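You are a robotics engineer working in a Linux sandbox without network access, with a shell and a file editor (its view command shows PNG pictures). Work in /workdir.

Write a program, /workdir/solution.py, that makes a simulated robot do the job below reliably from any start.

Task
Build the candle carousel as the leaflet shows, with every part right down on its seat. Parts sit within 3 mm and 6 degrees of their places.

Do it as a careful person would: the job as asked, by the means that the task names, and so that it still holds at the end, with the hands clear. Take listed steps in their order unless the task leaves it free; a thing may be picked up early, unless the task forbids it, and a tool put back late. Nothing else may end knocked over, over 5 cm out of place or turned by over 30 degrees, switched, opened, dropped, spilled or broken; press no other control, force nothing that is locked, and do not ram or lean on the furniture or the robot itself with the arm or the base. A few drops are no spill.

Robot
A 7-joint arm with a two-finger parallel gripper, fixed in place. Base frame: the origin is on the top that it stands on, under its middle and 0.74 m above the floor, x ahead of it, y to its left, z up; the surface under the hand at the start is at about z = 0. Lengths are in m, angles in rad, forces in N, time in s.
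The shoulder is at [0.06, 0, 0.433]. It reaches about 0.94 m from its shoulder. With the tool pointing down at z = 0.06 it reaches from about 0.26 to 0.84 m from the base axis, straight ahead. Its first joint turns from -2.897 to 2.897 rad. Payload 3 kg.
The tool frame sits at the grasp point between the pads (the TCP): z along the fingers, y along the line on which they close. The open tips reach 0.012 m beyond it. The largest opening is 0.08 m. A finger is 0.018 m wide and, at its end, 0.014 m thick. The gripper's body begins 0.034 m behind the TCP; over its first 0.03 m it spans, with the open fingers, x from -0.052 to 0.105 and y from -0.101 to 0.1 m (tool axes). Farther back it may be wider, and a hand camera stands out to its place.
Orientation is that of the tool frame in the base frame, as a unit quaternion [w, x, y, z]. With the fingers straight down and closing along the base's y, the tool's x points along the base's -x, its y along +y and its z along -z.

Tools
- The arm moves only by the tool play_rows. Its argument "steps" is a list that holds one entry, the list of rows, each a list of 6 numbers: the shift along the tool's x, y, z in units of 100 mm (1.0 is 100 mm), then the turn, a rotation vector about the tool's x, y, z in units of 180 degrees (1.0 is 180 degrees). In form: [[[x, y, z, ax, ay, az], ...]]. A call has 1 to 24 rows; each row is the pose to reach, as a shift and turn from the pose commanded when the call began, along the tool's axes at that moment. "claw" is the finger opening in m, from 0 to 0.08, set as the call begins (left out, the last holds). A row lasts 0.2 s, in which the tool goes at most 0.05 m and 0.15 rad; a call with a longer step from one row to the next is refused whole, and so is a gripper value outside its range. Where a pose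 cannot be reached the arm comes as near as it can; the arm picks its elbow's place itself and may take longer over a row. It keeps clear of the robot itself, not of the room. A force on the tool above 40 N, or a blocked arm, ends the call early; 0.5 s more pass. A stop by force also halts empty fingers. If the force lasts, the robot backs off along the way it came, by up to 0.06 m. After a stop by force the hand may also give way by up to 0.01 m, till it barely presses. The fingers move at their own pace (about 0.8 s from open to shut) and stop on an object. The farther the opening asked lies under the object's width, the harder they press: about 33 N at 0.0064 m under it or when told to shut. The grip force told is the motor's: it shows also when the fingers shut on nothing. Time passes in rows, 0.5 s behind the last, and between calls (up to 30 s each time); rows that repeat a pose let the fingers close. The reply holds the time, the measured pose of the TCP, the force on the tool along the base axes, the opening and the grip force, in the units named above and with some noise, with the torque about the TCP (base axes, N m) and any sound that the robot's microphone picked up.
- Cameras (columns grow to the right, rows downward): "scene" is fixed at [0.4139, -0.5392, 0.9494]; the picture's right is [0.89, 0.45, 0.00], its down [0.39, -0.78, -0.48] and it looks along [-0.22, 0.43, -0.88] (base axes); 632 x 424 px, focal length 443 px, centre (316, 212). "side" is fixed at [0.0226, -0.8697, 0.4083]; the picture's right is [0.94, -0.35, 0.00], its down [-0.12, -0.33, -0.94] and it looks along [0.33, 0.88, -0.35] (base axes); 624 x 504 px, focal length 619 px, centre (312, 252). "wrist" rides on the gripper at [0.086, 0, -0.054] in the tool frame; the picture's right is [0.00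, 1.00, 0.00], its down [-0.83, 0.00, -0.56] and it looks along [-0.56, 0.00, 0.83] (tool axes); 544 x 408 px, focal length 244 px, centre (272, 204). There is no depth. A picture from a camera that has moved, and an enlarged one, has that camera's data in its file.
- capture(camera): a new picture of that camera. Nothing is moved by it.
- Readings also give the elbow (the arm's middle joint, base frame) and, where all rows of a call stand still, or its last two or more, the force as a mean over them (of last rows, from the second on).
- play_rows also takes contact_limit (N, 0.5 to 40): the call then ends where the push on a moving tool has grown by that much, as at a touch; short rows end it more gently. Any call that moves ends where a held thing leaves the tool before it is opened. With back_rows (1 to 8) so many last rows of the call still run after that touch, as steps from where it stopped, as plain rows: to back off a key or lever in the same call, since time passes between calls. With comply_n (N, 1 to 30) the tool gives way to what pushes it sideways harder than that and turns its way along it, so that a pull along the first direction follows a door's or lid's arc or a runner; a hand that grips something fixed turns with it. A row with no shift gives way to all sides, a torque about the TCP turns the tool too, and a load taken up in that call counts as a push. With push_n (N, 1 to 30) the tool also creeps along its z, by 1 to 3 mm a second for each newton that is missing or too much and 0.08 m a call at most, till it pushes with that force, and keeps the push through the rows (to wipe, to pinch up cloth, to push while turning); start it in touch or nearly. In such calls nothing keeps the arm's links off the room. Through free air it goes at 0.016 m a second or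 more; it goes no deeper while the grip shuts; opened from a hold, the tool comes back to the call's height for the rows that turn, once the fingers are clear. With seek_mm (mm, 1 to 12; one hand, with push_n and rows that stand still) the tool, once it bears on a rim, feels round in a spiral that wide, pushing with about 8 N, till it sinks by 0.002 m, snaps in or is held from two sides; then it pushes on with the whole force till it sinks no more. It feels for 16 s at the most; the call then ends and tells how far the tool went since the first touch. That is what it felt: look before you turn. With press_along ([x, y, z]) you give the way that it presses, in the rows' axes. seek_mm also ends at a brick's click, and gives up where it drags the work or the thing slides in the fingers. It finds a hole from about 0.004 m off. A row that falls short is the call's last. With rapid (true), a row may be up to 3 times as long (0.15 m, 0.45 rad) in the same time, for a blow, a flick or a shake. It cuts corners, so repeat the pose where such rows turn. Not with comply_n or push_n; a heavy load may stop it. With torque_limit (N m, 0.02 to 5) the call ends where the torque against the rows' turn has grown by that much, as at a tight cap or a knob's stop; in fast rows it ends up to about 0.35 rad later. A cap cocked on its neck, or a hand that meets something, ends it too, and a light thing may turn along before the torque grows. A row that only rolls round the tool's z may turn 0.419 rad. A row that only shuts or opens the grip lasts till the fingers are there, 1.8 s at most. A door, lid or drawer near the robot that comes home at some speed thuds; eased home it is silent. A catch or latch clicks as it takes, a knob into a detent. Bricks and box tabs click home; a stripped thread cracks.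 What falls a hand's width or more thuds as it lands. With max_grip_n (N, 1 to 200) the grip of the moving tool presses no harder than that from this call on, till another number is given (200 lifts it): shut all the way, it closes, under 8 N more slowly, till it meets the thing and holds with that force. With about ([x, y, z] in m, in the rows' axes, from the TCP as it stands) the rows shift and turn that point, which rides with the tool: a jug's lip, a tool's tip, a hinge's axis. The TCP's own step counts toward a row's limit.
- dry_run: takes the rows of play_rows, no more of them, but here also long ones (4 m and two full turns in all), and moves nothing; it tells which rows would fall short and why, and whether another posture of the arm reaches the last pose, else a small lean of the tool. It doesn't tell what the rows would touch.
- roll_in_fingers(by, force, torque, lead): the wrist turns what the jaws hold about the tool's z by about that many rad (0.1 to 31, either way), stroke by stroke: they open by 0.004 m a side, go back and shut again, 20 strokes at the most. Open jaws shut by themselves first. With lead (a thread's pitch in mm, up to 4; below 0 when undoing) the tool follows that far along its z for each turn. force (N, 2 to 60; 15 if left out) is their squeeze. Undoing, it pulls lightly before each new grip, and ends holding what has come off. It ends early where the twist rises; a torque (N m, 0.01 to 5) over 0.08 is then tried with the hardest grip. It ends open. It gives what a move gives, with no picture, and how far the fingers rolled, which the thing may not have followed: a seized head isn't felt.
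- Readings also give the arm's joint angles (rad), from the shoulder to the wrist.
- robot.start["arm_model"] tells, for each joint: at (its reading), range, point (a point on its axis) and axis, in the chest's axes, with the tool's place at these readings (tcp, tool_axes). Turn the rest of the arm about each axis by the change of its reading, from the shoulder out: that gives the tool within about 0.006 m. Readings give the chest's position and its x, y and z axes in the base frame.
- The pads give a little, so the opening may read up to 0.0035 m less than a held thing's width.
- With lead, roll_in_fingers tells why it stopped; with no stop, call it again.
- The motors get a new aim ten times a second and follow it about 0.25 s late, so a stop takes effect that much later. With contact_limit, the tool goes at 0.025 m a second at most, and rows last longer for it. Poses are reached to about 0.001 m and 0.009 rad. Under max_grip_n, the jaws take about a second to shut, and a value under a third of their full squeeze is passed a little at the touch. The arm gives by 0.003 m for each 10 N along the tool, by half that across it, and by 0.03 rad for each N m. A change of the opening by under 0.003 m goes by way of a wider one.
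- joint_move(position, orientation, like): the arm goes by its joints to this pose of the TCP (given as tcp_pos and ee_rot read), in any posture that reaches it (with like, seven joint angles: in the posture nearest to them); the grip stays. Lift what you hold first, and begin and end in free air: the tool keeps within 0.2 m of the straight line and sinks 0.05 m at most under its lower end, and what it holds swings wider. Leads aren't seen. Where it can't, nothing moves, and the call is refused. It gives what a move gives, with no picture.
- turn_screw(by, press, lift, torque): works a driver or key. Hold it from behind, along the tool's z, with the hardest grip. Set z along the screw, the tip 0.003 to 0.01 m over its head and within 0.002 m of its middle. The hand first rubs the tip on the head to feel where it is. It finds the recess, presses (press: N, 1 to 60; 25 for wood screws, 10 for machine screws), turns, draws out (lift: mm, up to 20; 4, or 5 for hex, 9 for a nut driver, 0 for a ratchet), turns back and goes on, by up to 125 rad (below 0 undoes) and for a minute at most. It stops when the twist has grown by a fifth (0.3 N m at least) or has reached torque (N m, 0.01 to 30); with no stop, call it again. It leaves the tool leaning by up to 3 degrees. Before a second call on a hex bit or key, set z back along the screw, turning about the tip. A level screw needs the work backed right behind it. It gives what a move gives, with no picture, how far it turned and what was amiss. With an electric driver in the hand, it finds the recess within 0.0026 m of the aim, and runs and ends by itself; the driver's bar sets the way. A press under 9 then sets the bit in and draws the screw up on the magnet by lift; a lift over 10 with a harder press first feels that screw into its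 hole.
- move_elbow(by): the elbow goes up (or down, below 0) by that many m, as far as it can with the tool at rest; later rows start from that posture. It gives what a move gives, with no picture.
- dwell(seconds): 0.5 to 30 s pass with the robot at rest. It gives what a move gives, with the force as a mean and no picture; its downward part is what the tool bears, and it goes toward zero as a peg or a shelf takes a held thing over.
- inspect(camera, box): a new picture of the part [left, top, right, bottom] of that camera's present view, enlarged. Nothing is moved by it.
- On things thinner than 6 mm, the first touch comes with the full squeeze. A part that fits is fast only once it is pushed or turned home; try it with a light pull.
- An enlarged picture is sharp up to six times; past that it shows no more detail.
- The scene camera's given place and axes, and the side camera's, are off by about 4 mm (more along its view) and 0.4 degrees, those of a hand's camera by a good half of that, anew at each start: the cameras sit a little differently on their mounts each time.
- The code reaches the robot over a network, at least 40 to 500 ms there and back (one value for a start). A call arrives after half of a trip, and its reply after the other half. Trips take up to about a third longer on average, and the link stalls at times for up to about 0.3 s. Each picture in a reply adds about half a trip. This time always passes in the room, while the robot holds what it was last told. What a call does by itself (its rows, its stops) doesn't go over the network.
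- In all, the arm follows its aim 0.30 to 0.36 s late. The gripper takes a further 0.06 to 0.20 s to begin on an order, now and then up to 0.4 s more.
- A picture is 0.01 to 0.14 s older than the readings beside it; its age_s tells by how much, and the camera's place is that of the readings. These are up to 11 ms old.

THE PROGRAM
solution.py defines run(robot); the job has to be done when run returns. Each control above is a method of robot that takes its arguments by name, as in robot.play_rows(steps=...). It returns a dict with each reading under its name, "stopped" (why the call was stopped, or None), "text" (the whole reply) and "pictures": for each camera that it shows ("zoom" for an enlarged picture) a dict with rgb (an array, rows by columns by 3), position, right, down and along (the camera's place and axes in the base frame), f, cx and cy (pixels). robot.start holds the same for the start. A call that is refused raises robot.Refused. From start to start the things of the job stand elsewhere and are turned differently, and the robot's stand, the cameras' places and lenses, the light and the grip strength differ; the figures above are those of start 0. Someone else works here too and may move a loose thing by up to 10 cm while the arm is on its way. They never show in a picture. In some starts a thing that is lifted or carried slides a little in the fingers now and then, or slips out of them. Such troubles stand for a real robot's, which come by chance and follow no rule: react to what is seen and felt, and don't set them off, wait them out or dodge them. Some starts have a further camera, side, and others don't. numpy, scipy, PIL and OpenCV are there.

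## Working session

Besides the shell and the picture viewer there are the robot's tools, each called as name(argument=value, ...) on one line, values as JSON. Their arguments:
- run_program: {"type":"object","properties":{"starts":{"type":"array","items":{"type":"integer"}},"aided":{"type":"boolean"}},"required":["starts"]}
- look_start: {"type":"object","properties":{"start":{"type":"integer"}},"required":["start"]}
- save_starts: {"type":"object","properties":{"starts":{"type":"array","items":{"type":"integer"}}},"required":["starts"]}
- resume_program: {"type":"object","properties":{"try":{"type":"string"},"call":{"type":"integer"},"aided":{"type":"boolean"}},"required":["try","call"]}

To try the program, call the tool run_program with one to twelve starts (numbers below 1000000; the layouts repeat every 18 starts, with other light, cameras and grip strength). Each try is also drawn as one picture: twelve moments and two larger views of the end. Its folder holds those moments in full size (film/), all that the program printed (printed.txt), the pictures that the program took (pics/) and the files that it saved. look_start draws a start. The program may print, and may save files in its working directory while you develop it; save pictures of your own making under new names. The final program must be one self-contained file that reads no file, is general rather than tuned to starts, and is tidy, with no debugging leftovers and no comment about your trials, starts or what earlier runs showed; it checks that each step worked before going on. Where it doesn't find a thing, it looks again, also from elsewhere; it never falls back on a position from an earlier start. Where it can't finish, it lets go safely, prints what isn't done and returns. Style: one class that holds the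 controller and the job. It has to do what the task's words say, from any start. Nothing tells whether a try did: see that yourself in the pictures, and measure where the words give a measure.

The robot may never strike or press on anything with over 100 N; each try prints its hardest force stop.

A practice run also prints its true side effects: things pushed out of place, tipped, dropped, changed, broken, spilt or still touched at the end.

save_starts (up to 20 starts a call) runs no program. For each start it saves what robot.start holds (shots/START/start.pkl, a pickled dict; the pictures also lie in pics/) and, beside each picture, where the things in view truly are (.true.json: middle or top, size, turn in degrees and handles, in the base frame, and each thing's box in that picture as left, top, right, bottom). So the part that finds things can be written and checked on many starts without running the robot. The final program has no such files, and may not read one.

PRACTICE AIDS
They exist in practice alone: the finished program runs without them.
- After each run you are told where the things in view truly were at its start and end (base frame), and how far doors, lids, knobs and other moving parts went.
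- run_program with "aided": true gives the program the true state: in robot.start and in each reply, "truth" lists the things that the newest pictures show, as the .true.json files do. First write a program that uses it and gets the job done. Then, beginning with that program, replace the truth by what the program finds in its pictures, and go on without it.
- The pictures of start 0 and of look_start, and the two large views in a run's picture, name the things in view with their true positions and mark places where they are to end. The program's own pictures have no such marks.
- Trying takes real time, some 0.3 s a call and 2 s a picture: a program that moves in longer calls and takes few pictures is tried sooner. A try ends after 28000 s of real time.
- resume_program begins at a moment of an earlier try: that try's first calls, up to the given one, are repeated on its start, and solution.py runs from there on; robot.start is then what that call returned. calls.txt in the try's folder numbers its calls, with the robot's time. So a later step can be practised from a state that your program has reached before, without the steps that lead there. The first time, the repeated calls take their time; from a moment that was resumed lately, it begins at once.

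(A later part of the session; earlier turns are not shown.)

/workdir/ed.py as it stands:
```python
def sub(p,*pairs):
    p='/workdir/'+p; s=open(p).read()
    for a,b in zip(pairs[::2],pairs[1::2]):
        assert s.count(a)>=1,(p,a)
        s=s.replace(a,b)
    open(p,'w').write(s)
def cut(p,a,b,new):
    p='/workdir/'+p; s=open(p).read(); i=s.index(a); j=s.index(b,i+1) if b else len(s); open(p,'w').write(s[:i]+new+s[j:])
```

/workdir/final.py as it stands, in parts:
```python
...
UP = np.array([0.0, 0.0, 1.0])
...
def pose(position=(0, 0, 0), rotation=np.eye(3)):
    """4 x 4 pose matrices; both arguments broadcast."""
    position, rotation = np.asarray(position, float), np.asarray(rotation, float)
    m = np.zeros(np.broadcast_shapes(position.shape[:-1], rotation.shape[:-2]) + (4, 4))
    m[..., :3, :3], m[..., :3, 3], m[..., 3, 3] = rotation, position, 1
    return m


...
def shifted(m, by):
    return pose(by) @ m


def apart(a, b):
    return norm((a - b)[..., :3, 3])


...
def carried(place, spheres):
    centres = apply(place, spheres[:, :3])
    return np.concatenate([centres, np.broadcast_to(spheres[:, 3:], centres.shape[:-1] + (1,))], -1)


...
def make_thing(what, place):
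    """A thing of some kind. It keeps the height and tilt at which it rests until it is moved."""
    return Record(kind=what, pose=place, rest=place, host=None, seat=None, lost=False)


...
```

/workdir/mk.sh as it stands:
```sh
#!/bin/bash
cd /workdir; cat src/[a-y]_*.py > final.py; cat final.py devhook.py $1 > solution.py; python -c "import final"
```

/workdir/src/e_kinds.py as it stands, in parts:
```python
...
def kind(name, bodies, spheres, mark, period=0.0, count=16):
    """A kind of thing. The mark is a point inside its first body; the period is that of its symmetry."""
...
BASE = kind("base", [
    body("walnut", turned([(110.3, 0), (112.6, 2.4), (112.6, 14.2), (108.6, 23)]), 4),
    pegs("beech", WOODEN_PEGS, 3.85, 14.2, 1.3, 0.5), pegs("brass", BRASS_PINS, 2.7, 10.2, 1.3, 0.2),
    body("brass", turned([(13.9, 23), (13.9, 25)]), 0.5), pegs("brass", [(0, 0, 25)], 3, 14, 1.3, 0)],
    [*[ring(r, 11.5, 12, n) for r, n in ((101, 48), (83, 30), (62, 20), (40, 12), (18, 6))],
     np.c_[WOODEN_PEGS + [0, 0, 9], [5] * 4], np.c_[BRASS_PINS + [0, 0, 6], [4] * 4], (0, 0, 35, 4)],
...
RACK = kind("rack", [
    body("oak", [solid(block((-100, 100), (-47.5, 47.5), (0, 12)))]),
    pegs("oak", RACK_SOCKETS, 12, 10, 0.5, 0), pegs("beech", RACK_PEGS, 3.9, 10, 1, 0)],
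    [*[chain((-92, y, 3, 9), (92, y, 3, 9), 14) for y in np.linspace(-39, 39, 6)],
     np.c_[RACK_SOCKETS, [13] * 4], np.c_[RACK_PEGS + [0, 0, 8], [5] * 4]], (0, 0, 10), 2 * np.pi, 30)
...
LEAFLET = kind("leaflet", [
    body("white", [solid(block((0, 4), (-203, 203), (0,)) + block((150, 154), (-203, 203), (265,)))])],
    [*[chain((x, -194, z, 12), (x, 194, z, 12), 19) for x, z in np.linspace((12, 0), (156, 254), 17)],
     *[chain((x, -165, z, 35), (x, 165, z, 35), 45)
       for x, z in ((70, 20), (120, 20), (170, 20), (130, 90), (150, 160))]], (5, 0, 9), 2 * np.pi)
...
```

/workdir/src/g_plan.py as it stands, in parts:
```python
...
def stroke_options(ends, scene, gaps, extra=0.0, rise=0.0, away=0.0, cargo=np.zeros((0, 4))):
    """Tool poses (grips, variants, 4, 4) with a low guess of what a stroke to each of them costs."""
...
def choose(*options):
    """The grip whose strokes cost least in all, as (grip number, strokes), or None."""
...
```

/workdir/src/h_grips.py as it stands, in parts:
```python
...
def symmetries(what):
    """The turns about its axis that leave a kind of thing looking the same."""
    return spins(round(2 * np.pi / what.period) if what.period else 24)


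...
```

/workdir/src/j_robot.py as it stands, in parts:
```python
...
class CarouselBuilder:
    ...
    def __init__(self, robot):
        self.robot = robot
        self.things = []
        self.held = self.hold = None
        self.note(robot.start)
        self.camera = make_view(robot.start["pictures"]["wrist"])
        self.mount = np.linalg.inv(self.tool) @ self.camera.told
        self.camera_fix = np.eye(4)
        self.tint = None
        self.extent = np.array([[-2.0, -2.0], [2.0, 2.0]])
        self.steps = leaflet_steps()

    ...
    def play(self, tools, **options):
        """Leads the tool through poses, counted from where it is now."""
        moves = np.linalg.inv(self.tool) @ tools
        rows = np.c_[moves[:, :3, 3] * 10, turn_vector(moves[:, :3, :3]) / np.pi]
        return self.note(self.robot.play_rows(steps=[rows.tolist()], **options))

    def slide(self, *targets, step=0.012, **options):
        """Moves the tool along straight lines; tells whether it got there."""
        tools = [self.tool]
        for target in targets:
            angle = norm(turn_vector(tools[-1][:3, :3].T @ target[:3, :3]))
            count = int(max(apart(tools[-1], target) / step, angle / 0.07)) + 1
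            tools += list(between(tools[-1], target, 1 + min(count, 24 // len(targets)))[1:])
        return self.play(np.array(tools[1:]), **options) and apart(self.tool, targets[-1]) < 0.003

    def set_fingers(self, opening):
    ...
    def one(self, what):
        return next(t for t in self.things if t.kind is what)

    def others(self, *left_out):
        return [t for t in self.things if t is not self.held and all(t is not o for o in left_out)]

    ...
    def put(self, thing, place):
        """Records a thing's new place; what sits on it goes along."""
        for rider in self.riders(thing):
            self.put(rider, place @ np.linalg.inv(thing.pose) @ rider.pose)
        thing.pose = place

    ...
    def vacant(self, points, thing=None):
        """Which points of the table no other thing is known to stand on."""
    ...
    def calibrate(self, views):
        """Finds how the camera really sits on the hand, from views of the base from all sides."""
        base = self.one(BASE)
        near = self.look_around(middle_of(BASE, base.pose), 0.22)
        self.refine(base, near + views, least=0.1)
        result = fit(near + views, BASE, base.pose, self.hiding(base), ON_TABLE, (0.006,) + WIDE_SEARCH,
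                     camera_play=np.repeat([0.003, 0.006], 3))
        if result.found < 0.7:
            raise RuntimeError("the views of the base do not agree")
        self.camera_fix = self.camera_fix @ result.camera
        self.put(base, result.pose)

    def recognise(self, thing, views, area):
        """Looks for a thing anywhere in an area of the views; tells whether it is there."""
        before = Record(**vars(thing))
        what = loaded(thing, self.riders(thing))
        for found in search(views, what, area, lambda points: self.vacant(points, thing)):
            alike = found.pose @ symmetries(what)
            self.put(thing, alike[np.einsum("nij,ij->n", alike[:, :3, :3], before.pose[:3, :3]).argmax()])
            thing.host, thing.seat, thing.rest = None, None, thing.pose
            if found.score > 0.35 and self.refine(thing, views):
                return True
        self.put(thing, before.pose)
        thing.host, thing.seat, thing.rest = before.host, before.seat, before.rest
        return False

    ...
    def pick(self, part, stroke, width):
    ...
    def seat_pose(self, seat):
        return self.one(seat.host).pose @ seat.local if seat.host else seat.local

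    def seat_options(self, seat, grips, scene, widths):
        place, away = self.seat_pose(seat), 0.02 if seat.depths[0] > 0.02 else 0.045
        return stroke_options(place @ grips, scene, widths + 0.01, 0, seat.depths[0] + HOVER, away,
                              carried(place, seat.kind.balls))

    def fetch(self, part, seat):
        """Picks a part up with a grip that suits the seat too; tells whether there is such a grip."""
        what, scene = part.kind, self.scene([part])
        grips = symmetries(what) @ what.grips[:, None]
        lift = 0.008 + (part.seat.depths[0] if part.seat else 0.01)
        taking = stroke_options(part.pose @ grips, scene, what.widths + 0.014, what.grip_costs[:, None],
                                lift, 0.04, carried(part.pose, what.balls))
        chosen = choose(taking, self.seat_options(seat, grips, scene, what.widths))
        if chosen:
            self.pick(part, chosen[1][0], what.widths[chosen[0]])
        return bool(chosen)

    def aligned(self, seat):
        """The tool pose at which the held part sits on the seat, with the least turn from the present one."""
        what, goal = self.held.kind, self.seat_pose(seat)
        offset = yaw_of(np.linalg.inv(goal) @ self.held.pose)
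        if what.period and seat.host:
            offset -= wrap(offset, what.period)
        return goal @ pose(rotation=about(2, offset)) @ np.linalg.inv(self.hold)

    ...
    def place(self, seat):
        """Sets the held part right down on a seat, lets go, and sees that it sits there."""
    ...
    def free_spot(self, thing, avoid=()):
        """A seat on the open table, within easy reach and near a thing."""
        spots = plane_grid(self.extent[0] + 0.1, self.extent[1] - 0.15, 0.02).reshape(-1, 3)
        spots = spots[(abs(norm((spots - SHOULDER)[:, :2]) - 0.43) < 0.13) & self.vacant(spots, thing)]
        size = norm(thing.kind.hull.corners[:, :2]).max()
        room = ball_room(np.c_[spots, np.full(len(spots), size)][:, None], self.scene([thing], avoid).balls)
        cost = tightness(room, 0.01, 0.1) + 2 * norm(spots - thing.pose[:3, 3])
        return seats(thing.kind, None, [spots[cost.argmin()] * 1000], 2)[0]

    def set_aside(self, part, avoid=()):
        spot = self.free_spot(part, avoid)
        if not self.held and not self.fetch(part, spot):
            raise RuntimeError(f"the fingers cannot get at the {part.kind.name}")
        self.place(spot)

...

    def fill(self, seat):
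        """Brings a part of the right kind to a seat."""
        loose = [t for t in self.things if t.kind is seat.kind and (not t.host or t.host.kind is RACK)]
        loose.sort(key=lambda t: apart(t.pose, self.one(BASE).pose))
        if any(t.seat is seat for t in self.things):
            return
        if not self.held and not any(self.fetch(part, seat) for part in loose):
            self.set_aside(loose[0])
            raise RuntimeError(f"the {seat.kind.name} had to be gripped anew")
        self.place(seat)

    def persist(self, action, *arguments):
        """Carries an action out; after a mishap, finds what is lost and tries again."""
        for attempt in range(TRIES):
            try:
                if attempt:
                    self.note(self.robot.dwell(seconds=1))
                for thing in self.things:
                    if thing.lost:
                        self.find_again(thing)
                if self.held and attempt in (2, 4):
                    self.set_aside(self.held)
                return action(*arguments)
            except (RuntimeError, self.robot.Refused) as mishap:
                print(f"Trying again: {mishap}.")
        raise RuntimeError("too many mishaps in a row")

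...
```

View /workdir/v/a.png

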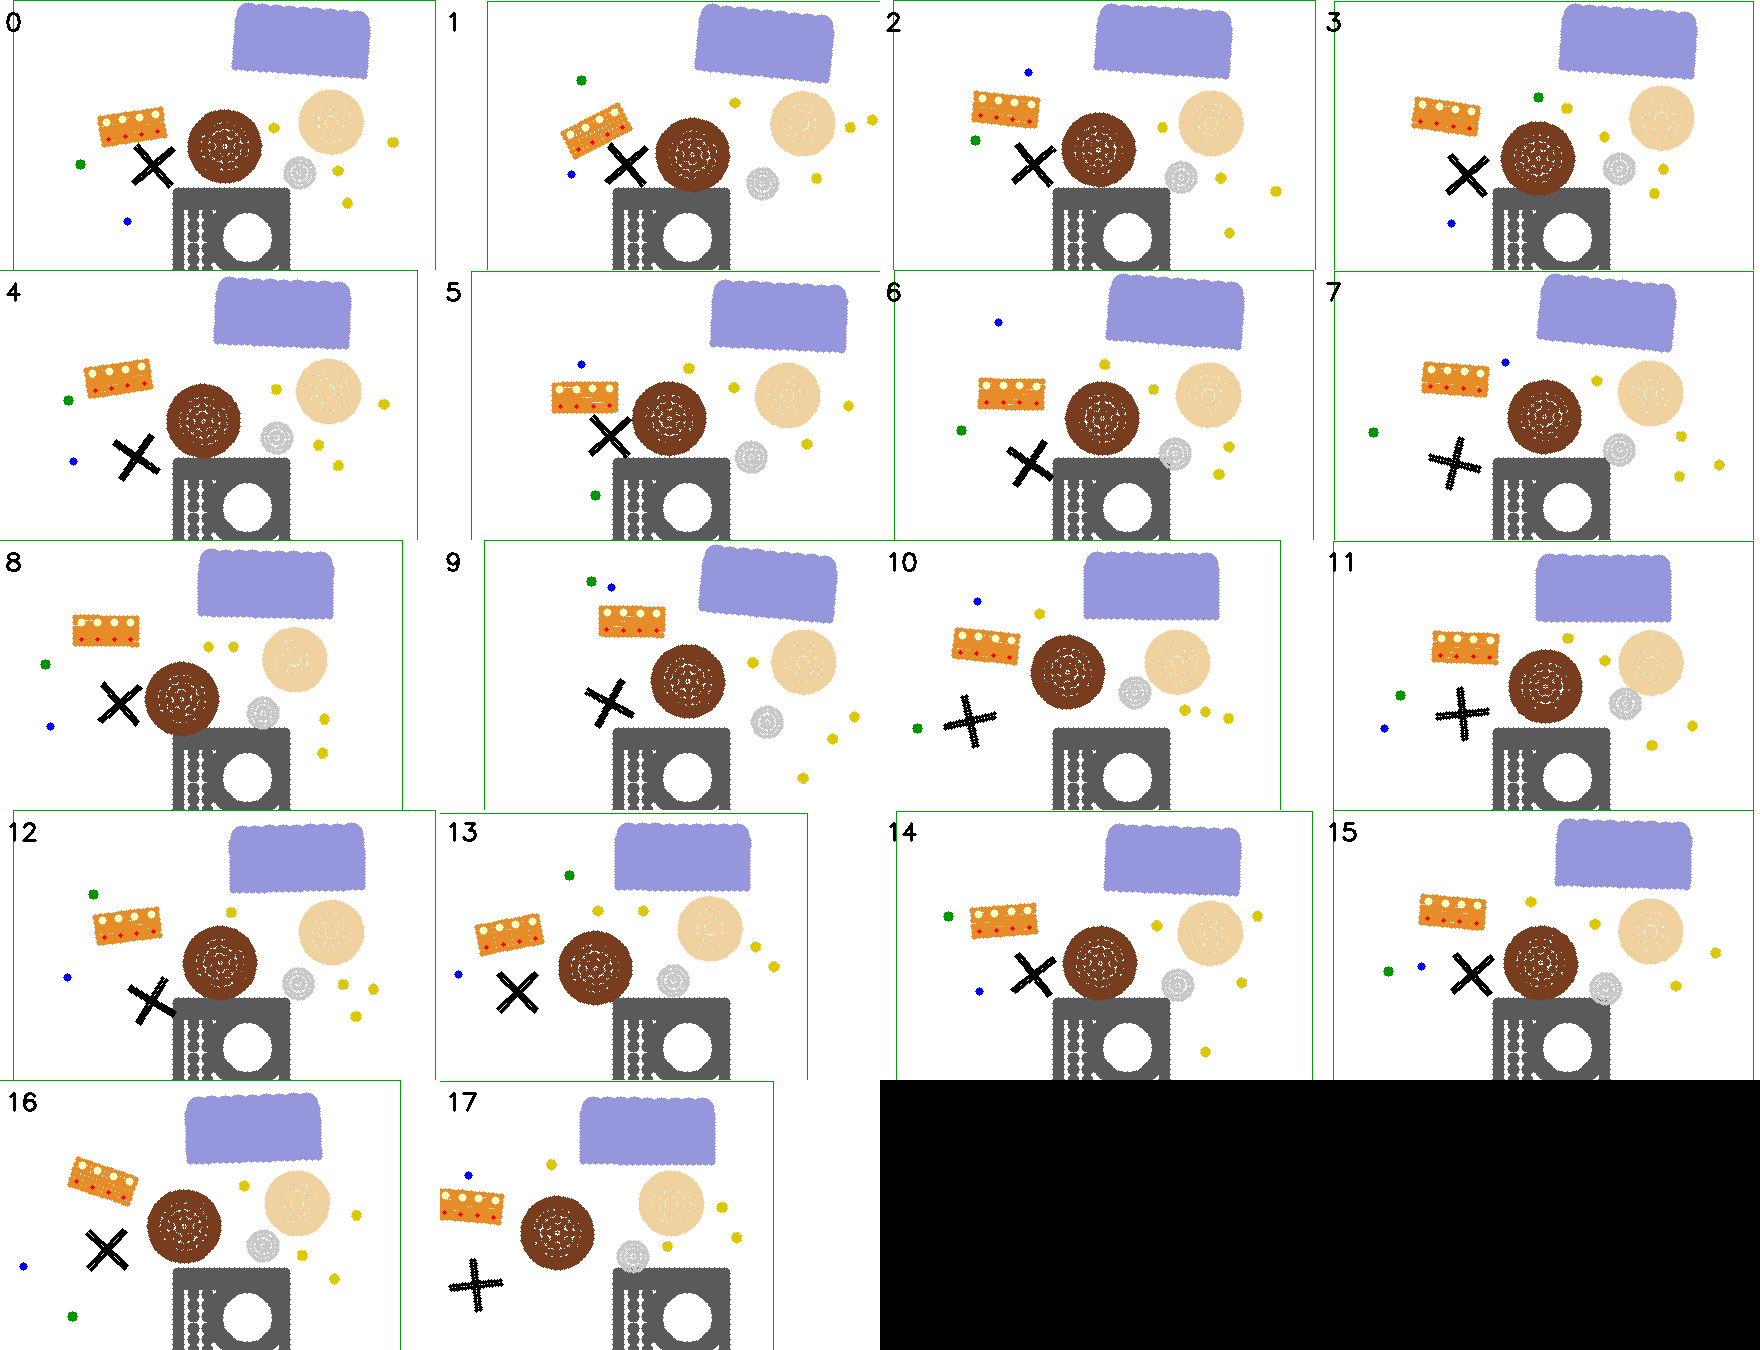

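```bash
cd /workdir && cat > t.py <<'EOF'
from ed import *
cut('src/j_robot.py','    def fetch(','    def aligned','''    def plan_fetch(self, part, seat, without=()):
        """The stroke and the width of a grip on a part that suits the seat too, or None."""
        what, scene = part.kind, self.scene([part, *without])
        grips = symmetries(what) @ what.grips[:, None]
        lift = 0.008 + (part.seat.depths[0] if part.seat else 0.01)
        taking = stroke_options(part.pose @ grips, scene, what.widths + 0.014, what.grip_costs[:, None],
                                lift, 0.04, carried(part.pose, what.balls))
        chosen = choose(taking, self.seat_options(seat, grips, scene, what.widths))
        return chosen and (chosen[1][0], what.widths[chosen[0]])

    def fetch(self, part, seat):
        """Picks a part up for a seat; tells whether there is a grip for that."""
        plan = self.plan_fetch(part, seat)
        if plan:
            self.pick(part, *plan)
        return bool(plan)

''')
cut('src/j_robot.py','    def fill(','    def persist','''    def loose_parts(self):
        return [t for t in self.others() if t.kind not in (BASE, RACK, LEAFLET) and (not t.host or t.host.kind is RACK)]

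    def make_room(self, part, seat):
        """Moves a part into the open, or else the neighbour that keeps the hand from it or from its seat."""
        spot = self.free_spot(part)
        near = sorted(self.loose_parts(), key=lambda t: min(apart(t.pose, part.pose), apart(t.pose, self.seat_pose(seat))))
        for count, thing in enumerate(near[:7], 1):
            gone = near[:count]
            if self.plan_fetch(part, seat, gone) or (
                    self.plan_fetch(part, spot, gone) and self.plan_fetch(make_thing(part.kind, spot.local), seat, gone)):
                return self.set_aside(thing)
        raise RuntimeError(f"the hand cannot bring the {part.kind.name} to its seat")

    def fill(self, seat):
        """Brings a part of the right kind to a seat."""
        for _ in range(5):
            if any(t.seat is seat for t in self.things):
                return
            parts = sorted((t for t in self.loose_parts() if t.kind is seat.kind),
                           key=lambda t: apart(t.pose, self.one(BASE).pose))
            if self.held or any(self.fetch(part, seat) for part in parts):
                self.place(seat)
            else:
                self.make_room(parts[0], seat)
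        raise RuntimeError(f"there is no room for the hand around the {seat.kind.name}")

''')
sub('src/j_robot.py','''        return self.play(np.array(tools[1:]), **options) and apart(self.tool, targets[-1]) < 0.003''','''        self.play(np.array(tools[1:]), **options)
        return apart(self.tool, targets[-1]) < 0.0025''',
'''        self.put(base, result.pose)

    def recognise''','''        self.level = result.pose[2, 3]
        for thing in self.things:
            thing.rest = shifted(thing.rest, self.level * UP)
        self.put(base, result.pose)

    def recognise''',
'''        self.tint = None
''','''        self.tint, self.level = None, 0.0
''',
'self.extent[1] - 0.15, 0.02)','self.extent[1] - 0.15, 0.02, self.level)',
'''self.vacant(points, thing)):
            alike''','''self.vacant(points, thing), rest=pose(self.level * UP)):
            alike''')
EOF
python t.py && ./mk.sh && OMP_NUM_THREADS=1 python fake.py 1 5
```

```text
1 [ site [ 0.3507 -0.0758  0.    ] 0.5303217913253535 1.7988255929227335 4 ] cup:0.0 >0.0/0 bas:1.0 tur:0.0 >0.0/40 gno:0.0 >0.1/62 tre:0.1 >0.3/62 pil:0.0 >0.0/40 pil:0.0 >0.1/70 pil:0.0 >0.0/40 pil:0.0 >0.0/40 cro:3.8 >0.0/10 cro:0.1 >0.0/20 cup:0.0 >0.1/-18 cup:0.0 >0.2/48 cup:0.0 >0.7/-18 cup:0.0 >0.0/40 can:0.0 >0.0/40 can:0.0 >0.2/55 can:0.0 >0.6/30 can:0.0 >0.0/40 whe:0.0 >0.1/30 calls 433 t 14
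5 [ site [0.4092 0.0556 0.    ] 1.1933664930881833 1.6591501491036107 3 ] cup:0.0 >0.0/-0 bas:0.8 tur:0.1 >0.0/48 gno:0.0 >0.1/62 tre:0.0 >0.2/62 pil:0.1 >0.0/40 pil:0.1 >0.1/48 pil:0.1 >0.0/40 pil:0.0 >0.0/40 can:0.0 >0.0/-10 cro:1.7 >0.0/30 cup:0.0 >0.0/40 cup:0.2 >0.6/40 cup:0.0 >0.1/48 cup:0.0 >0.1/-18 can:0.1 >0.0/55 can:0.0 >0.2/62 can:0.1 >0.1/55 can:0.0 >0.1/-18 whe:0.0 >0.1/10 calls 433 t 12
```

run_program(starts=[0,1,5], aided=true)

```text
start 0: the program ran to its end; ended at 995 s after 701 calls; force stops 0; side effects: none; picture: runs/015_start0/film.png
truly, at the start (base frame, m): carousel base middle [0.275, 0.07, 0.02], turned -90.0 degrees; turntable middle [0.195, -0.159, 0.088], turned -72.0 degrees; fir tree middle [0.217, 0.506, 0.031], turned 87.0 degrees; gnome middle [0.048, 0.363, 0.032], turned 142.0 degrees; turned pillar middle [0.346, 0.429, 0.077], turned -81.0 degrees; candle cup middle [0.199, -0.271, 0.015], turned -32.0 degrees; thin candle middle [0.294, 0.42, 0.048], turned -81.0 degrees; turned pillar middle [0.354, 0.379, 0.077], turned -81.0 degrees; candle cup middle [0.288, -0.438, 0.015], turned -4.0 degrees; thin candle middle [0.303, 0.371, 0.048], turned -81.0 degrees; turned pillar middle [0.362, 0.33, 0.077], turned -81.0 degrees; candle cup middle [0.103, -0.3, 0.015], turned -90.0 degrees; thin candle middle [0.311, 0.321, 0.048], turned -81.0 degrees; turned pillar middle [0.37, 0.281, 0.077], turned -81.0 degrees; candle cup middle [0.33, -0.079, 0.015], turned -110.0 degrees; thin candle middle [0.319, 0.272, 0.048], turned -81.0 degrees
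truly, at the end (base frame, m): carousel base middle [0.352, 0.088, 0.02], turned -129.0 degrees; turntable middle [0.352, 0.088, 0.113], turned -40.0 degrees; fir tree middle [0.327, 0.109, 0.073], turned 63.0 degrees; gnome middle [0.377, 0.067, 0.074], turned -3.0 degrees; turned pillar middle [0.358, 0.021, 0.087], turned 179.0 degrees; candle cup middle [0.411, 0.16, 0.038], turned 72.0 degrees; thin candle middle [0.292, 0.017, 0.075], turned 64.0 degrees; turned pillar middle [0.284, 0.082, 0.087], turned -145.0 degrees; candle cup middle [0.292, 0.017, 0.038], turned 62.0 degrees; thin candle middle [0.28, 0.147, 0.075], turned 96.0 degrees; turned pillar middle [0.345, 0.156, 0.087], turned 20.0 degrees; candle cup middle [0.28, 0.147, 0.038], turned 110.0 degrees; thin candle middle [0.41, 0.16, 0.075], turned -25.0 degrees; turned pillar middle [0.419, 0.095, 0.087], turned -24.0 degrees; candle cup middle [0.423, 0.029, 0.038], turned -134.0 degrees; thin candle middle [0.423, 0.029, 0.075], turned -70.0 degrees
Traceback (most recent call last):
  File "solution.py", line 1705, in run
    try: Dev(spy).build()
         ~~~~~~~~~~~~~~^^
  File "solution.py", line 1644, in build
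    self.persist(self.fill, seat)
    ~~~~~~~~~~~~^^^^^^^^^^^^^^^^^
  File "solution.py", line 1637, in persist
    raise RuntimeError("too many mishaps in a row")
RuntimeError: too many mishaps in a row

real 779 s, in calls 687 s

start 1: the program ran to its end; ended at 533 s after 283 calls; force stops 1, the hardest at 40 N; side effects: none; picture: runs/015_start1/film.png
truly, at the start (base frame, m): carousel base middle [0.254, -0.014, 0.02], turned -93.0 degrees; turntable middle [0.163, -0.23, 0.088], turned -56.0 degrees; fir tree middle [0.481, 0.321, 0.031], turned -58.0 degrees; gnome middle [0.191, 0.353, 0.032], turned -57.0 degrees; turned pillar middle [0.314, 0.353, 0.077], turned -64.0 degrees; candle cup middle [0.362, -0.561, 0.015], turned -171.0 degrees; thin candle middle [0.267, 0.33, 0.048], turned -64.0 degrees; turned pillar middle [0.336, 0.308, 0.077], turned -64.0 degrees; candle cup middle [0.181, -0.39, 0.015], turned 61.0 degrees; thin candle middle [0.289, 0.285, 0.048], turned -64.0 degrees; turned pillar middle [0.358, 0.263, 0.077], turned -64.0 degrees; candle cup middle [0.337, -0.495, 0.015], turned -5.0 degrees; thin candle middle [0.312, 0.24, 0.048], turned -64.0 degrees; turned pillar middle [0.38, 0.218, 0.077], turned -64.0 degrees; candle cup middle [0.413, -0.145, 0.015], turned -142.0 degrees; thin candle middle [0.334, 0.195, 0.048], turned -64.0 degrees
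truly, at the end (base frame, m): carousel base middle [0.353, -0.013, 0.02], turned -136.0 degrees; turntable middle [0.353, -0.013, 0.113], turned -49.0 degrees; fir tree middle [0.331, 0.012, 0.073], turned -1.0 degrees; gnome middle [0.375, -0.038, 0.074], turned 104.0 degrees; turned pillar middle [0.352, -0.081, 0.088], turned 179.0 degrees; candle cup middle [0.362, -0.561, 0.015], turned -171.0 degrees; thin candle middle [0.267, 0.33, 0.048], turned -64.0 degrees; turned pillar middle [0.286, -0.012, 0.088], turned -153.0 degrees; candle cup middle [0.181, -0.39, 0.015], turned 61.0 degrees; thin candle middle [0.289, 0.285, 0.048], turned -64.0 degrees; turned pillar middle [0.355, 0.055, 0.088], turned 14.0 degrees; candle cup middle [0.337, -0.495, 0.015], turned -5.0 degrees; thin candle middle [0.312, 0.24, 0.048], turned -64.0 degrees; turned pillar middle [0.421, -0.015, 0.088], turned -47.0 degrees; candle cup middle [0.418, -0.08, 0.038], turned -83.0 degrees; thin candle middle [0.334, 0.195, 0.048], turned -64.0 degrees
Traceback (most recent call last):
  File "solution.py", line 1705, in run
    try: Dev(spy).build()
         ~~~~~~~~~~~~~~^^
  File "solution.py", line 1644, in build
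    self.persist(self.fill, seat)
    ~~~~~~~~~~~~^^^^^^^^^^^^^^^^^
  File "solution.py", line 1637, in persist
    raise RuntimeError("too many mishaps in a row")
RuntimeError: too many mishaps in a row

real 447 s, in calls 299 s

start 5: the program ran to its end; ended at 286 s after 162 calls; force stops 0; side effects: none; picture: runs/015_start5/film.png
truly, at the start (base frame, m): carousel base middle [0.269, 0.055, 0.02], turned -89.0 degrees; turntable middle [0.152, -0.197, 0.088], turned -41.0 degrees; gnome middle [0.439, 0.32, 0.032], turned 154.0 degrees; turned pillar middle [0.36, 0.386, 0.077], turned -89.0 degrees; candle cup middle [0.366, -0.141, 0.015], turned 10.0 degrees; thin candle middle [0.308, 0.385, 0.048], turned -89.0 degrees; turned pillar middle [0.36, 0.336, 0.077], turned -89.0 degrees; candle cup middle [0.311, -0.491, 0.015], turned -108.0 degrees; thin candle middle [0.308, 0.335, 0.048], turned -89.0 degrees; turned pillar middle [0.361, 0.286, 0.077], turned -89.0 degrees; candle cup middle [0.194, -0.361, 0.015], turned 159.0 degrees; thin candle middle [0.309, 0.285, 0.048], turned -89.0 degrees; turned pillar middle [0.361, 0.236, 0.077], turned -89.0 degrees; candle cup middle [0.421, -0.005, 0.015], turned -3.0 degrees; thin candle middle [0.309, 0.235, 0.048], turned -89.0 degrees; top cross middle [0.219, 0.235, 0.006], turned -48.0 degrees
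truly, at the end (base frame, m): carousel base middle [0.409, 0.057, 0.02], turned -112.0 degrees; turntable middle [0.152, -0.197, 0.088], turned -41.0 degrees; gnome middle [0.439, 0.32, 0.032], turned 154.0 degrees; turned pillar middle [0.36, 0.386, 0.077], turned -89.0 degrees; candle cup middle [0.366, -0.141, 0.015], turned 10.0 degrees; thin candle middle [0.308, 0.385, 0.048], turned -89.0 degrees; turned pillar middle [0.36, 0.336, 0.077], turned -89.0 degrees; candle cup middle [0.311, -0.491, 0.015], turned -108.0 degrees; thin candle middle [0.308, 0.335, 0.048], turned -89.0 degrees; turned pillar middle [0.361, 0.286, 0.077], turned -89.0 degrees; candle cup middle [0.194, -0.361, 0.015], turned 159.0 degrees; thin candle middle [0.309, 0.285, 0.048], turned -89.0 degrees; turned pillar middle [0.361, 0.236, 0.077], turned -89.0 degrees; candle cup middle [0.564, 0.226, 0.015], turned 56.0 degrees; thin candle middle [0.309, 0.235, 0.048], turned -89.0 degrees; top cross middle [0.219, 0.235, 0.006], turned -47.0 degrees
Traceback (most recent call last):
  File "solution.py", line 1705, in run
    try: Dev(spy).build()
         ~~~~~~~~~~~~~~^^
  File "solution.py", line 1644, in build
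    self.persist(self.fill, seat)
    ~~~~~~~~~~~~^^^^^^^^^^^^^^^^^
  File "solution.py", line 1637, in persist
    raise RuntimeError("too many mishaps in a row")
RuntimeError: too many mishaps in a row

real 175 s, in calls 145 s
```

```bash
cd /workdir; for s in 0 1 5; do echo == $s; grep -E "Trying|!!|FAIL|HID|REFUSED" runs/015_start$s/log.txt | cut -c1-170 | head -50; done
```

```text
== 0
## Trying again: the turntable was not reached.
## Trying again: the turntable was not reached.
   !! 312 play_rows stopped in row 9: the held thing left the tool; the commanded pose is now the measured one []
## Trying again: the candle cup has slipped out of the fingers.
## Trying again: the candle was not reached.
   531 see turntable HID 0.75/12 d(-0.1 -0.6 1.7) z25.5 doubt(1.0 0.6 2.0) err(1.3 -1.5 -1.7) dyaw -0.3
## Trying again: the turntable is not seen at its place.
   540 see turntable FAIL 0.24/254 d(-0.7 0.6 1.6) z25.4 doubt(0.3 0.2 0.8) err(1.3 -1.5 -1.7) dyaw -0.3
## Trying again: the turntable is nowhere to be seen.
   571 see turntable FAIL 0.26/250 d(0.5 0.2 1.5) z25.3 doubt(0.2 0.2 0.8) err(1.3 -1.5 -1.7) dyaw -0.3
## Trying again: the turntable is nowhere to be seen.
   602 see turntable FAIL 0.29/252 d(0.3 1.2 1.1) z24.9 doubt(0.3 0.3 0.8) err(1.3 -1.5 -1.7) dyaw -0.3
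## Trying again: the turntable is nowhere to be seen.
   !! 632 joint_move the held thing left the tool; the commanded pose is now the measured one []
## Trying again: the fan wheel has slipped out of the fingers.
   645 see fan wheel FAIL 0.13/1536 d(-0.5 5.5 -293.9) z0.8 doubt(0.6 0.5 0.8) 
## Trying again: the fan wheel is nowhere to be seen.
   679 see fan wheel FAIL 0.13/1546 d(0.7 5.5 -293.8) z0.9 doubt(0.5 0.4 0.8) 
## Trying again: the fan wheel is nowhere to be seen.
== 1
## Trying again: the turntable stands otherwise than was planned for.
   !! 102 play_rows stopped in row 1: the force on the tool passed its limit at 40 N (the readings are from after the stop); the commanded pose is now the measured one []
## Trying again: the fingers cannot get at the candle cup.
## Trying again: the fingers cannot get at the candle cup.
## Trying again: the fingers cannot get at the candle cup.
## Trying again: the fingers cannot get at the candle cup.
## Trying again: the fingers cannot get at the candle cup.
## Trying again: the fingers cannot get at the candle cup.
## Trying again: the fingers cannot get at the candle cup.
== 5
## Trying again: the turntable was not reached.
## Trying again: the turntable was not reached.
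## Trying again: the turntable was not reached.
## Trying again: the turntable was not reached.
## Trying again: the turntable was not reached.
## Trying again: the turntable was not reached.
## Trying again: the turntable was not reached.
```

View /workdir/runs/015_start0/film.png

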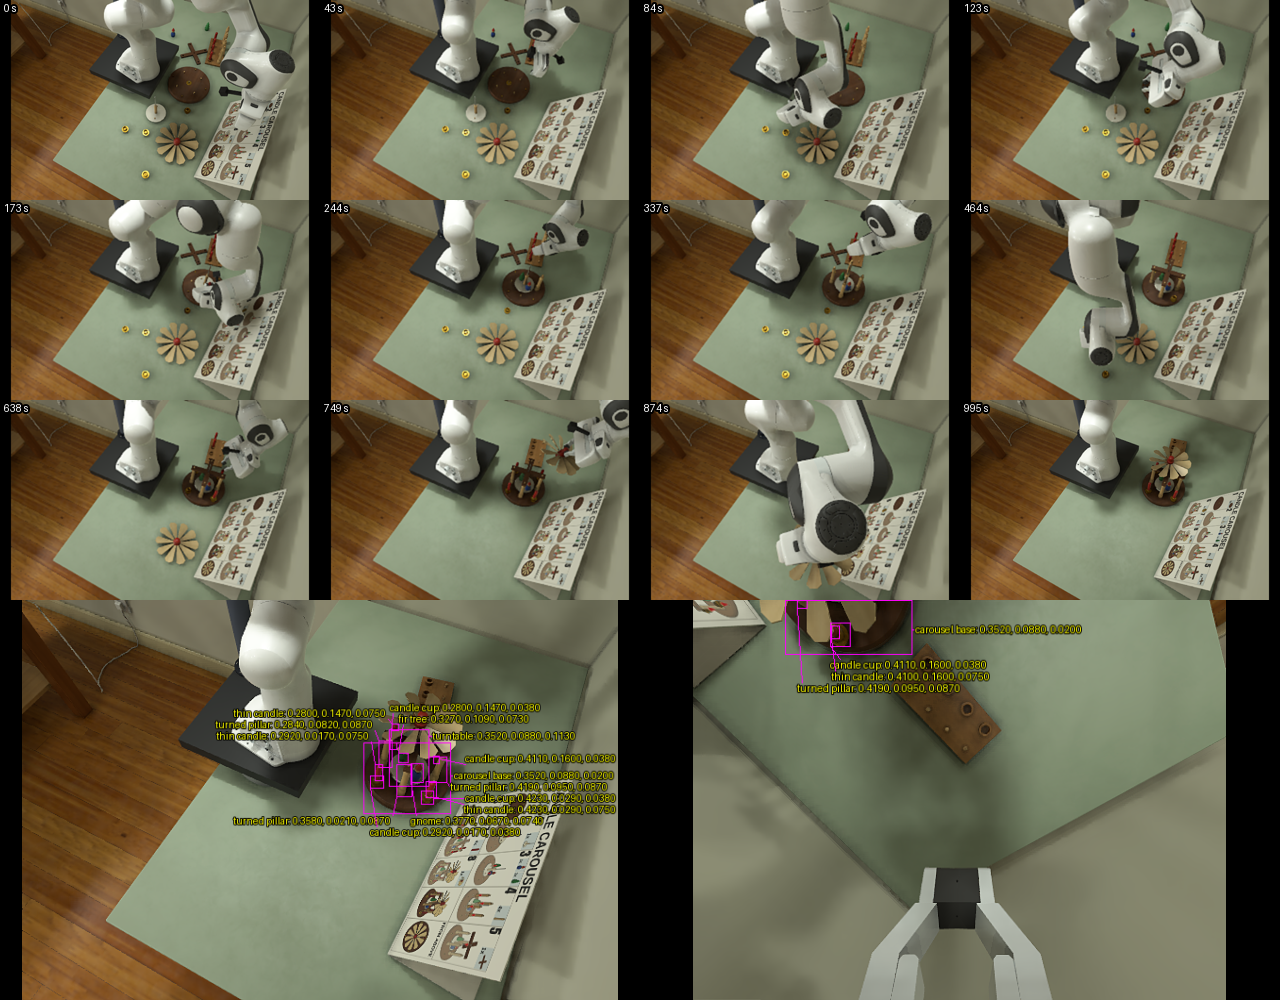

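```bash
cd /workdir && cat runs/015_start5/log.txt | cut -c1-190 | tail -22; sed -n '84,92p' runs/015_start5/calls.txt | cut -c1-300; echo; cat runs/015_start1/log.txt | cut -c1-170 | sed -n '12,52p'; tail -30 runs/015_start1/log.txt | cut -c1-170
```

```text
126 t=224 REACH turntable at (151.7 -198.0 0.3) cost 0.1 lean 48 yaw 94 out(22.1 1.5 51.3) q[-1.2  0.1 -0.   2.7  0.2  1.1  0.1]
   130 see turntable  1.00/268 d(0.1 -0.2 0.1) z0.4 doubt(0.3 0.3 0.3) err(-0.2 -1.2 -0.1) dyaw -0.4
## Trying again: the turntable was not reached.
   141 see turntable  0.86/869 d(-0.0 0.1 0.2) z0.6 doubt(0.1 0.1 0.2) err(-0.2 -1.0 0.1) dyaw 0.3
141 t=251 REACH turntable at (151.7 -198.1 0.6) cost 0.1 lean 48 yaw 94 out(22.1 1.7 51.3) q[-1.2  0.1 -0.   2.7  0.2  1.1  0.1]
   145 see turntable  1.00/267 d(0.2 0.1 -0.5) z0.1 doubt(0.2 0.3 0.3) err(-0.0 -1.1 -0.4) dyaw -0.4
## Trying again: the turntable was not reached.
   156 see turntable  0.87/871 d(-0.3 -0.1 0.2) z0.4 doubt(0.1 0.1 0.2) err(-0.5 -1.0 -0.1) dyaw 0.1
156 t=278 REACH turntable at (151.7 -198.1 0.4) cost 0.1 lean 48 yaw 94 out(22.1 1.6 51.3) q[-1.2  0.1 -0.   2.7  0.2  1.1  0.1]
   160 see turntable  0.99/266 d(0.0 0.0 0.1) z0.5 doubt(0.3 0.3 0.3) err(-0.3 -1.2 -0.0) dyaw -0.4
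## Trying again: the turntable was not reached.
Traceback (most recent call last):
  File "solution.py", line 1705, in run
    try: Dev(spy).build()
         ~~~~~~~~~~~~~~^^
  File "solution.py", line 1644, in build
    self.persist(self.fill, seat)
    ~~~~~~~~~~~~^^^^^^^^^^^^^^^^^
  File "solution.py", line 1637, in persist
    raise RuntimeError("too many mishaps in a row")
RuntimeError: too many mishaps in a row

84 148.5 s capture
85 148.8 s inspect
86 150.6 s play_rows
87 151.7 s play_rows
88 153.3 s dwell
89 155.6 s joint_move
90 155.8 s capture
91 158.8 s joint_move
92 159.0 s capture

   31 see candle cup  0.61/56 d(5.3 1.8 0.5) z0.5 doubt(0.3 0.7 0.9) err(1.3 -1.2 0.5)
   31 see candle cup  0.68/62 d(5.3 2.0 0.6) z0.6 doubt(0.3 0.6 0.9) err(1.3 -1.0 0.6)
## site [ 0.354 -0.013  0.   ] 0.7397164134855604 1.208877564734689 2
32 t=62 REACH base at (254.2 -13.4 0.4) cost 0.9 lean 10 yaw 42 out(0.0 0.0 60.0) q[ 0.6  0.4 -0.5  2.9  2.2  0.4  0.3]
   36 see base  0.91/1091 d(-0.0 -0.2 0.1) z0.6 doubt(0.1 0.0 0.1) err(0.1 0.3 0.1) dyaw 0.1
   38 see base  0.91/492 d(-0.0 0.2 0.2) z0.8 doubt(0.1 0.1 0.1) err(0.2 0.5 0.3) dyaw 0.1
## drag gap 0.0744 [-1.0, 0.0, -1.9]
   43 see base  0.93/492 d(-0.8 0.4 0.1) z0.7 doubt(0.1 0.1 0.1) err(0.9 -0.5 0.2) dyaw -0.4
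43 t=86 REACH turntable at (163.2 -229.9 1.7) cost 0.0 lean 40 yaw 92 out(0.0 0.0 58.0) q[-1.2  0.  -0.   2.7  0.2  1.1  0.1]
   49 see turntable  0.99/348 d(0.2 0.1 -1.4) z0.3 doubt(0.0 0.1 0.3) err(0.6 0.2 -0.2) dyaw -0.2
## Trying again: the turntable stands otherwise than was planned for.
50 t=97 REACH turntable at (163.4 -229.8 0.3) cost 0.0 lean 40 yaw 139 out(0.0 0.0 58.0) q[-1.   0.1 -0.   2.7 -0.2  1.1 -0.1]
   54 see turntable  0.96/326 d(0.1 0.0 -0.3) z-0.0 doubt(0.1 0.1 0.3) err(0.6 0.3 -0.5) dyaw -0.3
   56 see turntable  0.96/144 d(-0.1 -0.2 -0.2) z-0.2 doubt(0.1 0.1 0.5) err(0.5 0.3 -0.7) dyaw -0.7
   62 hold 0.97/242 d(1.0 -0.1 0.1) rot(5.5 -2.2 5.9) doubt(0.2 0.0 0.1) err(0.4 -0.1 1.0) dyaw -0.0
   62 see base  0.93/389 d(-0.0 0.1 -0.3) z0.5 doubt(0.1 0.1 0.2) err(0.9 -0.5 -0.0) dyaw -0.4
62 PLACE turntable gap 4.4 holdy -0.1 cost 0.0 lean 40 yaw 149 out(0.0 0.0 64.0) q[-0.3  0.   0.1  2.6  0.3  1.2  0.2]
   65 hold 0.99/242 d(0.1 0.1 0.2) rot(0.0 -0.6 2.9) doubt(0.2 0.0 0.1) err(1.0 -0.2 0.4) dyaw -0.2
   65 see base  0.95/461 d(-0.1 0.0 0.3) z0.8 doubt(0.1 0.1 0.1) err(0.8 -0.4 0.3) dyaw -0.4
##    short -0.7 [-0.6, -0.1, 1.7]
   70 see base  0.94/728 d(0.1 -0.0 0.3) z1.1 doubt(0.0 0.0 0.2) err(0.8 -0.4 0.6) dyaw -0.5
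   70 see turntable  0.95/347 d(-0.0 0.0 0.1) z26.2 doubt(0.1 0.1 0.3) err(0.6 -0.1 0.7) dyaw -0.4
70 t=123 REACH gnome at (192.3 354.0 -0.4) cost 0.0 lean 62 yaw -45 out(0.0 0.0 58.0) q[ 1.6  0.7 -0.   2.2 -0.7  1.3 -0.2]
   75 see gnome  0.98/353 d(-0.9 -0.5 -0.8) z-1.3 doubt(0.0 0.0 0.4) err(0.4 0.5 -1.3)
   77 see gnome  0.98/155 d(0.1 -0.1 0.6) z-0.6 doubt(0.1 0.1 0.5) err(0.5 0.5 -0.6)
   84 hold 0.97/182 d(1.4 -1.1 -1.2) rot(-8.1 2.4 -1.2) doubt(0.2 0.1 0.1) err(0.8 0.2 -0.6) tilt 1
   84 see base  0.96/495 d(-0.1 0.5 -0.8) z0.3 doubt(0.1 0.1 0.2) err(0.8 0.0 -0.2) dyaw -0.3
   84 see turntable  0.96/184 d(-0.1 -0.4 0.4) z25.8 doubt(0.2 0.4 0.4) err(1.1 -0.5 0.3) dyaw -0.9
84 PLACE gnome gap 17.6 holdy 0.0 cost 0.1 lean 62 yaw 118 out(-7.2 -23.9 52.4) q[-0.5  0.5  0.   2.3  0.5  1.3  0.2]
   87 hold 0.99/182 d(-0.0 0.1 -0.5) rot(2.2 -0.2 -1.2) doubt(0.2 0.1 0.1) err(1.2 0.5 -0.8) tilt 1
   87 see base  0.93/647 d(0.1 -0.3 0.2) z0.5 doubt(0.1 0.0 0.1) err(0.9 -0.3 0.0) dyaw -0.4
   87 see turntable  0.93/266 d(0.0 0.3 -0.5) z25.5 doubt(0.2 0.2 0.2) err(0.8 -0.0 -0.0) dyaw -0.8
##    short -3.1 [-0.2, -0.7, 1.4]
   92 see turntable  0.93/403 d(-0.0 -0.2 0.2) z25.7 doubt(0.1 0.1 0.2) err(0.8 -0.2 0.2) dyaw 0.4
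   92 see gnome  1.00/166 d(-0.2 0.6 -2.4) z40.4 doubt(0.1 0.1 0.8) err(0.2 0.1 -1.6)
92 t=159 REACH fir tree at (481.9 321.7 0.3) cost 0.2 lean 62 yaw -120 out(0.0 0.0 58.0) q[ 0.8  1.2  0.   1.1 -0.3  1.9 -0.2]
   99 see fir tree  1.00/248 d(-0.2 -0.4 -0.2) z0.1 doubt(0.1 0.1 0.4) err(0.7 0.3 0.1)
   101 see fir tree  0.96/162 d(-0.1 0.3 -0.3) z-0.2 doubt(0.1 0.1 0.6) err(0.6 0.6 -0.2)
   !! 102 play_rows stopped in row 1: the force on the tool passed its limit at 40 N (the readings are from after the stop); the commanded pose is now the measured one []
   107 hold 1.00/118 d(-1.6 1.9 -0.2) rot(2.0 0.8 1.1) doubt(0.3 0.4 0.4) err(0.2 0.5 0.6) tilt 1
   107 see base  0.94/456 d(-0.1 0.1 -0.0) z0.5 doubt(0.1 0.1 0.2) err(0.8 -0.2 -0.0) dyaw -0.4
   256 see top cross  0.94/374 d(0.1 0.4 0.4) z138.5 doubt(0.1 0.1 0.3) 
256 t=404 REACH candle cup at (412.9 -145.6 0.8) cost 0.3 lean -18 yaw -105 out(0.0 0.0 58.0) q[-1.1  0.5  0.6  2.6  0.1  0.1 -2.1]
   261 see candle cup  1.00/299 d(0.6 0.9 -0.1) z0.7 doubt(0.1 0.2 0.2) err(0.5 0.3 0.7)
   263 see candle cup  0.95/182 d(0.3 0.5 -0.3) z0.4 doubt(0.2 0.5 0.3) err(0.8 0.8 0.4)
   269 hold 0.95/245 d(-0.9 -1.7 0.2) rot(-2.4 8.3 6.4) doubt(0.2 0.2 0.2) err(0.1 -0.3 0.7)
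   269 see base  0.95/749 d(-0.5 0.7 0.5) z0.6 doubt(0.1 0.1 0.1) err(0.7 0.1 0.1) dyaw -0.4
269 PLACE candle cup gap 19.2 holdy 0.5 cost 0.2 lean -18 yaw -46 out(17.2 -18.0 52.4) q[-0.4  0.4  0.1  2.5  0.2  0.5 -2.9]
   272 hold 0.98/247 d(-0.0 -0.2 0.1) rot(3.3 9.1 0.2) doubt(0.2 0.1 0.2) err(1.0 -0.3 0.7) tilt 1
   272 see base  0.95/448 d(0.2 -0.3 0.0) z0.6 doubt(0.1 0.1 0.1) err(0.9 -0.1 0.1) dyaw -0.4
##    short 0.0 [0.6, -0.2, 1.0]
   277 see base  0.93/947 d(-0.1 0.3 -0.0) z0.6 doubt(0.1 0.1 0.1) err(0.9 0.2 0.1) dyaw -0.5
   277 see candle cup  0.97/287 d(0.3 -0.2 0.5) z24.2 doubt(0.2 0.2 0.3) err(0.3 -0.6 1.2)
## Trying again: the fingers cannot get at the candle cup.
## Trying again: the fingers cannot get at the candle cup.
## Trying again: the fingers cannot get at the candle cup.
## Trying again: the fingers cannot get at the candle cup.
## Trying again: the fingers cannot get at the candle cup.
## Trying again: the fingers cannot get at the candle cup.
## Trying again: the fingers cannot get at the candle cup.
Traceback (most recent call last):
  File "solution.py", line 1705, in run
    try: Dev(spy).build()
         ~~~~~~~~~~~~~~^^
  File "solution.py", line 1644, in build
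    self.persist(self.fill, seat)
    ~~~~~~~~~~~~^^^^^^^^^^^^^^^^^
  File "solution.py", line 1637, in persist
    raise RuntimeError("too many mishaps in a row")
RuntimeError: too many mishaps in a row
```

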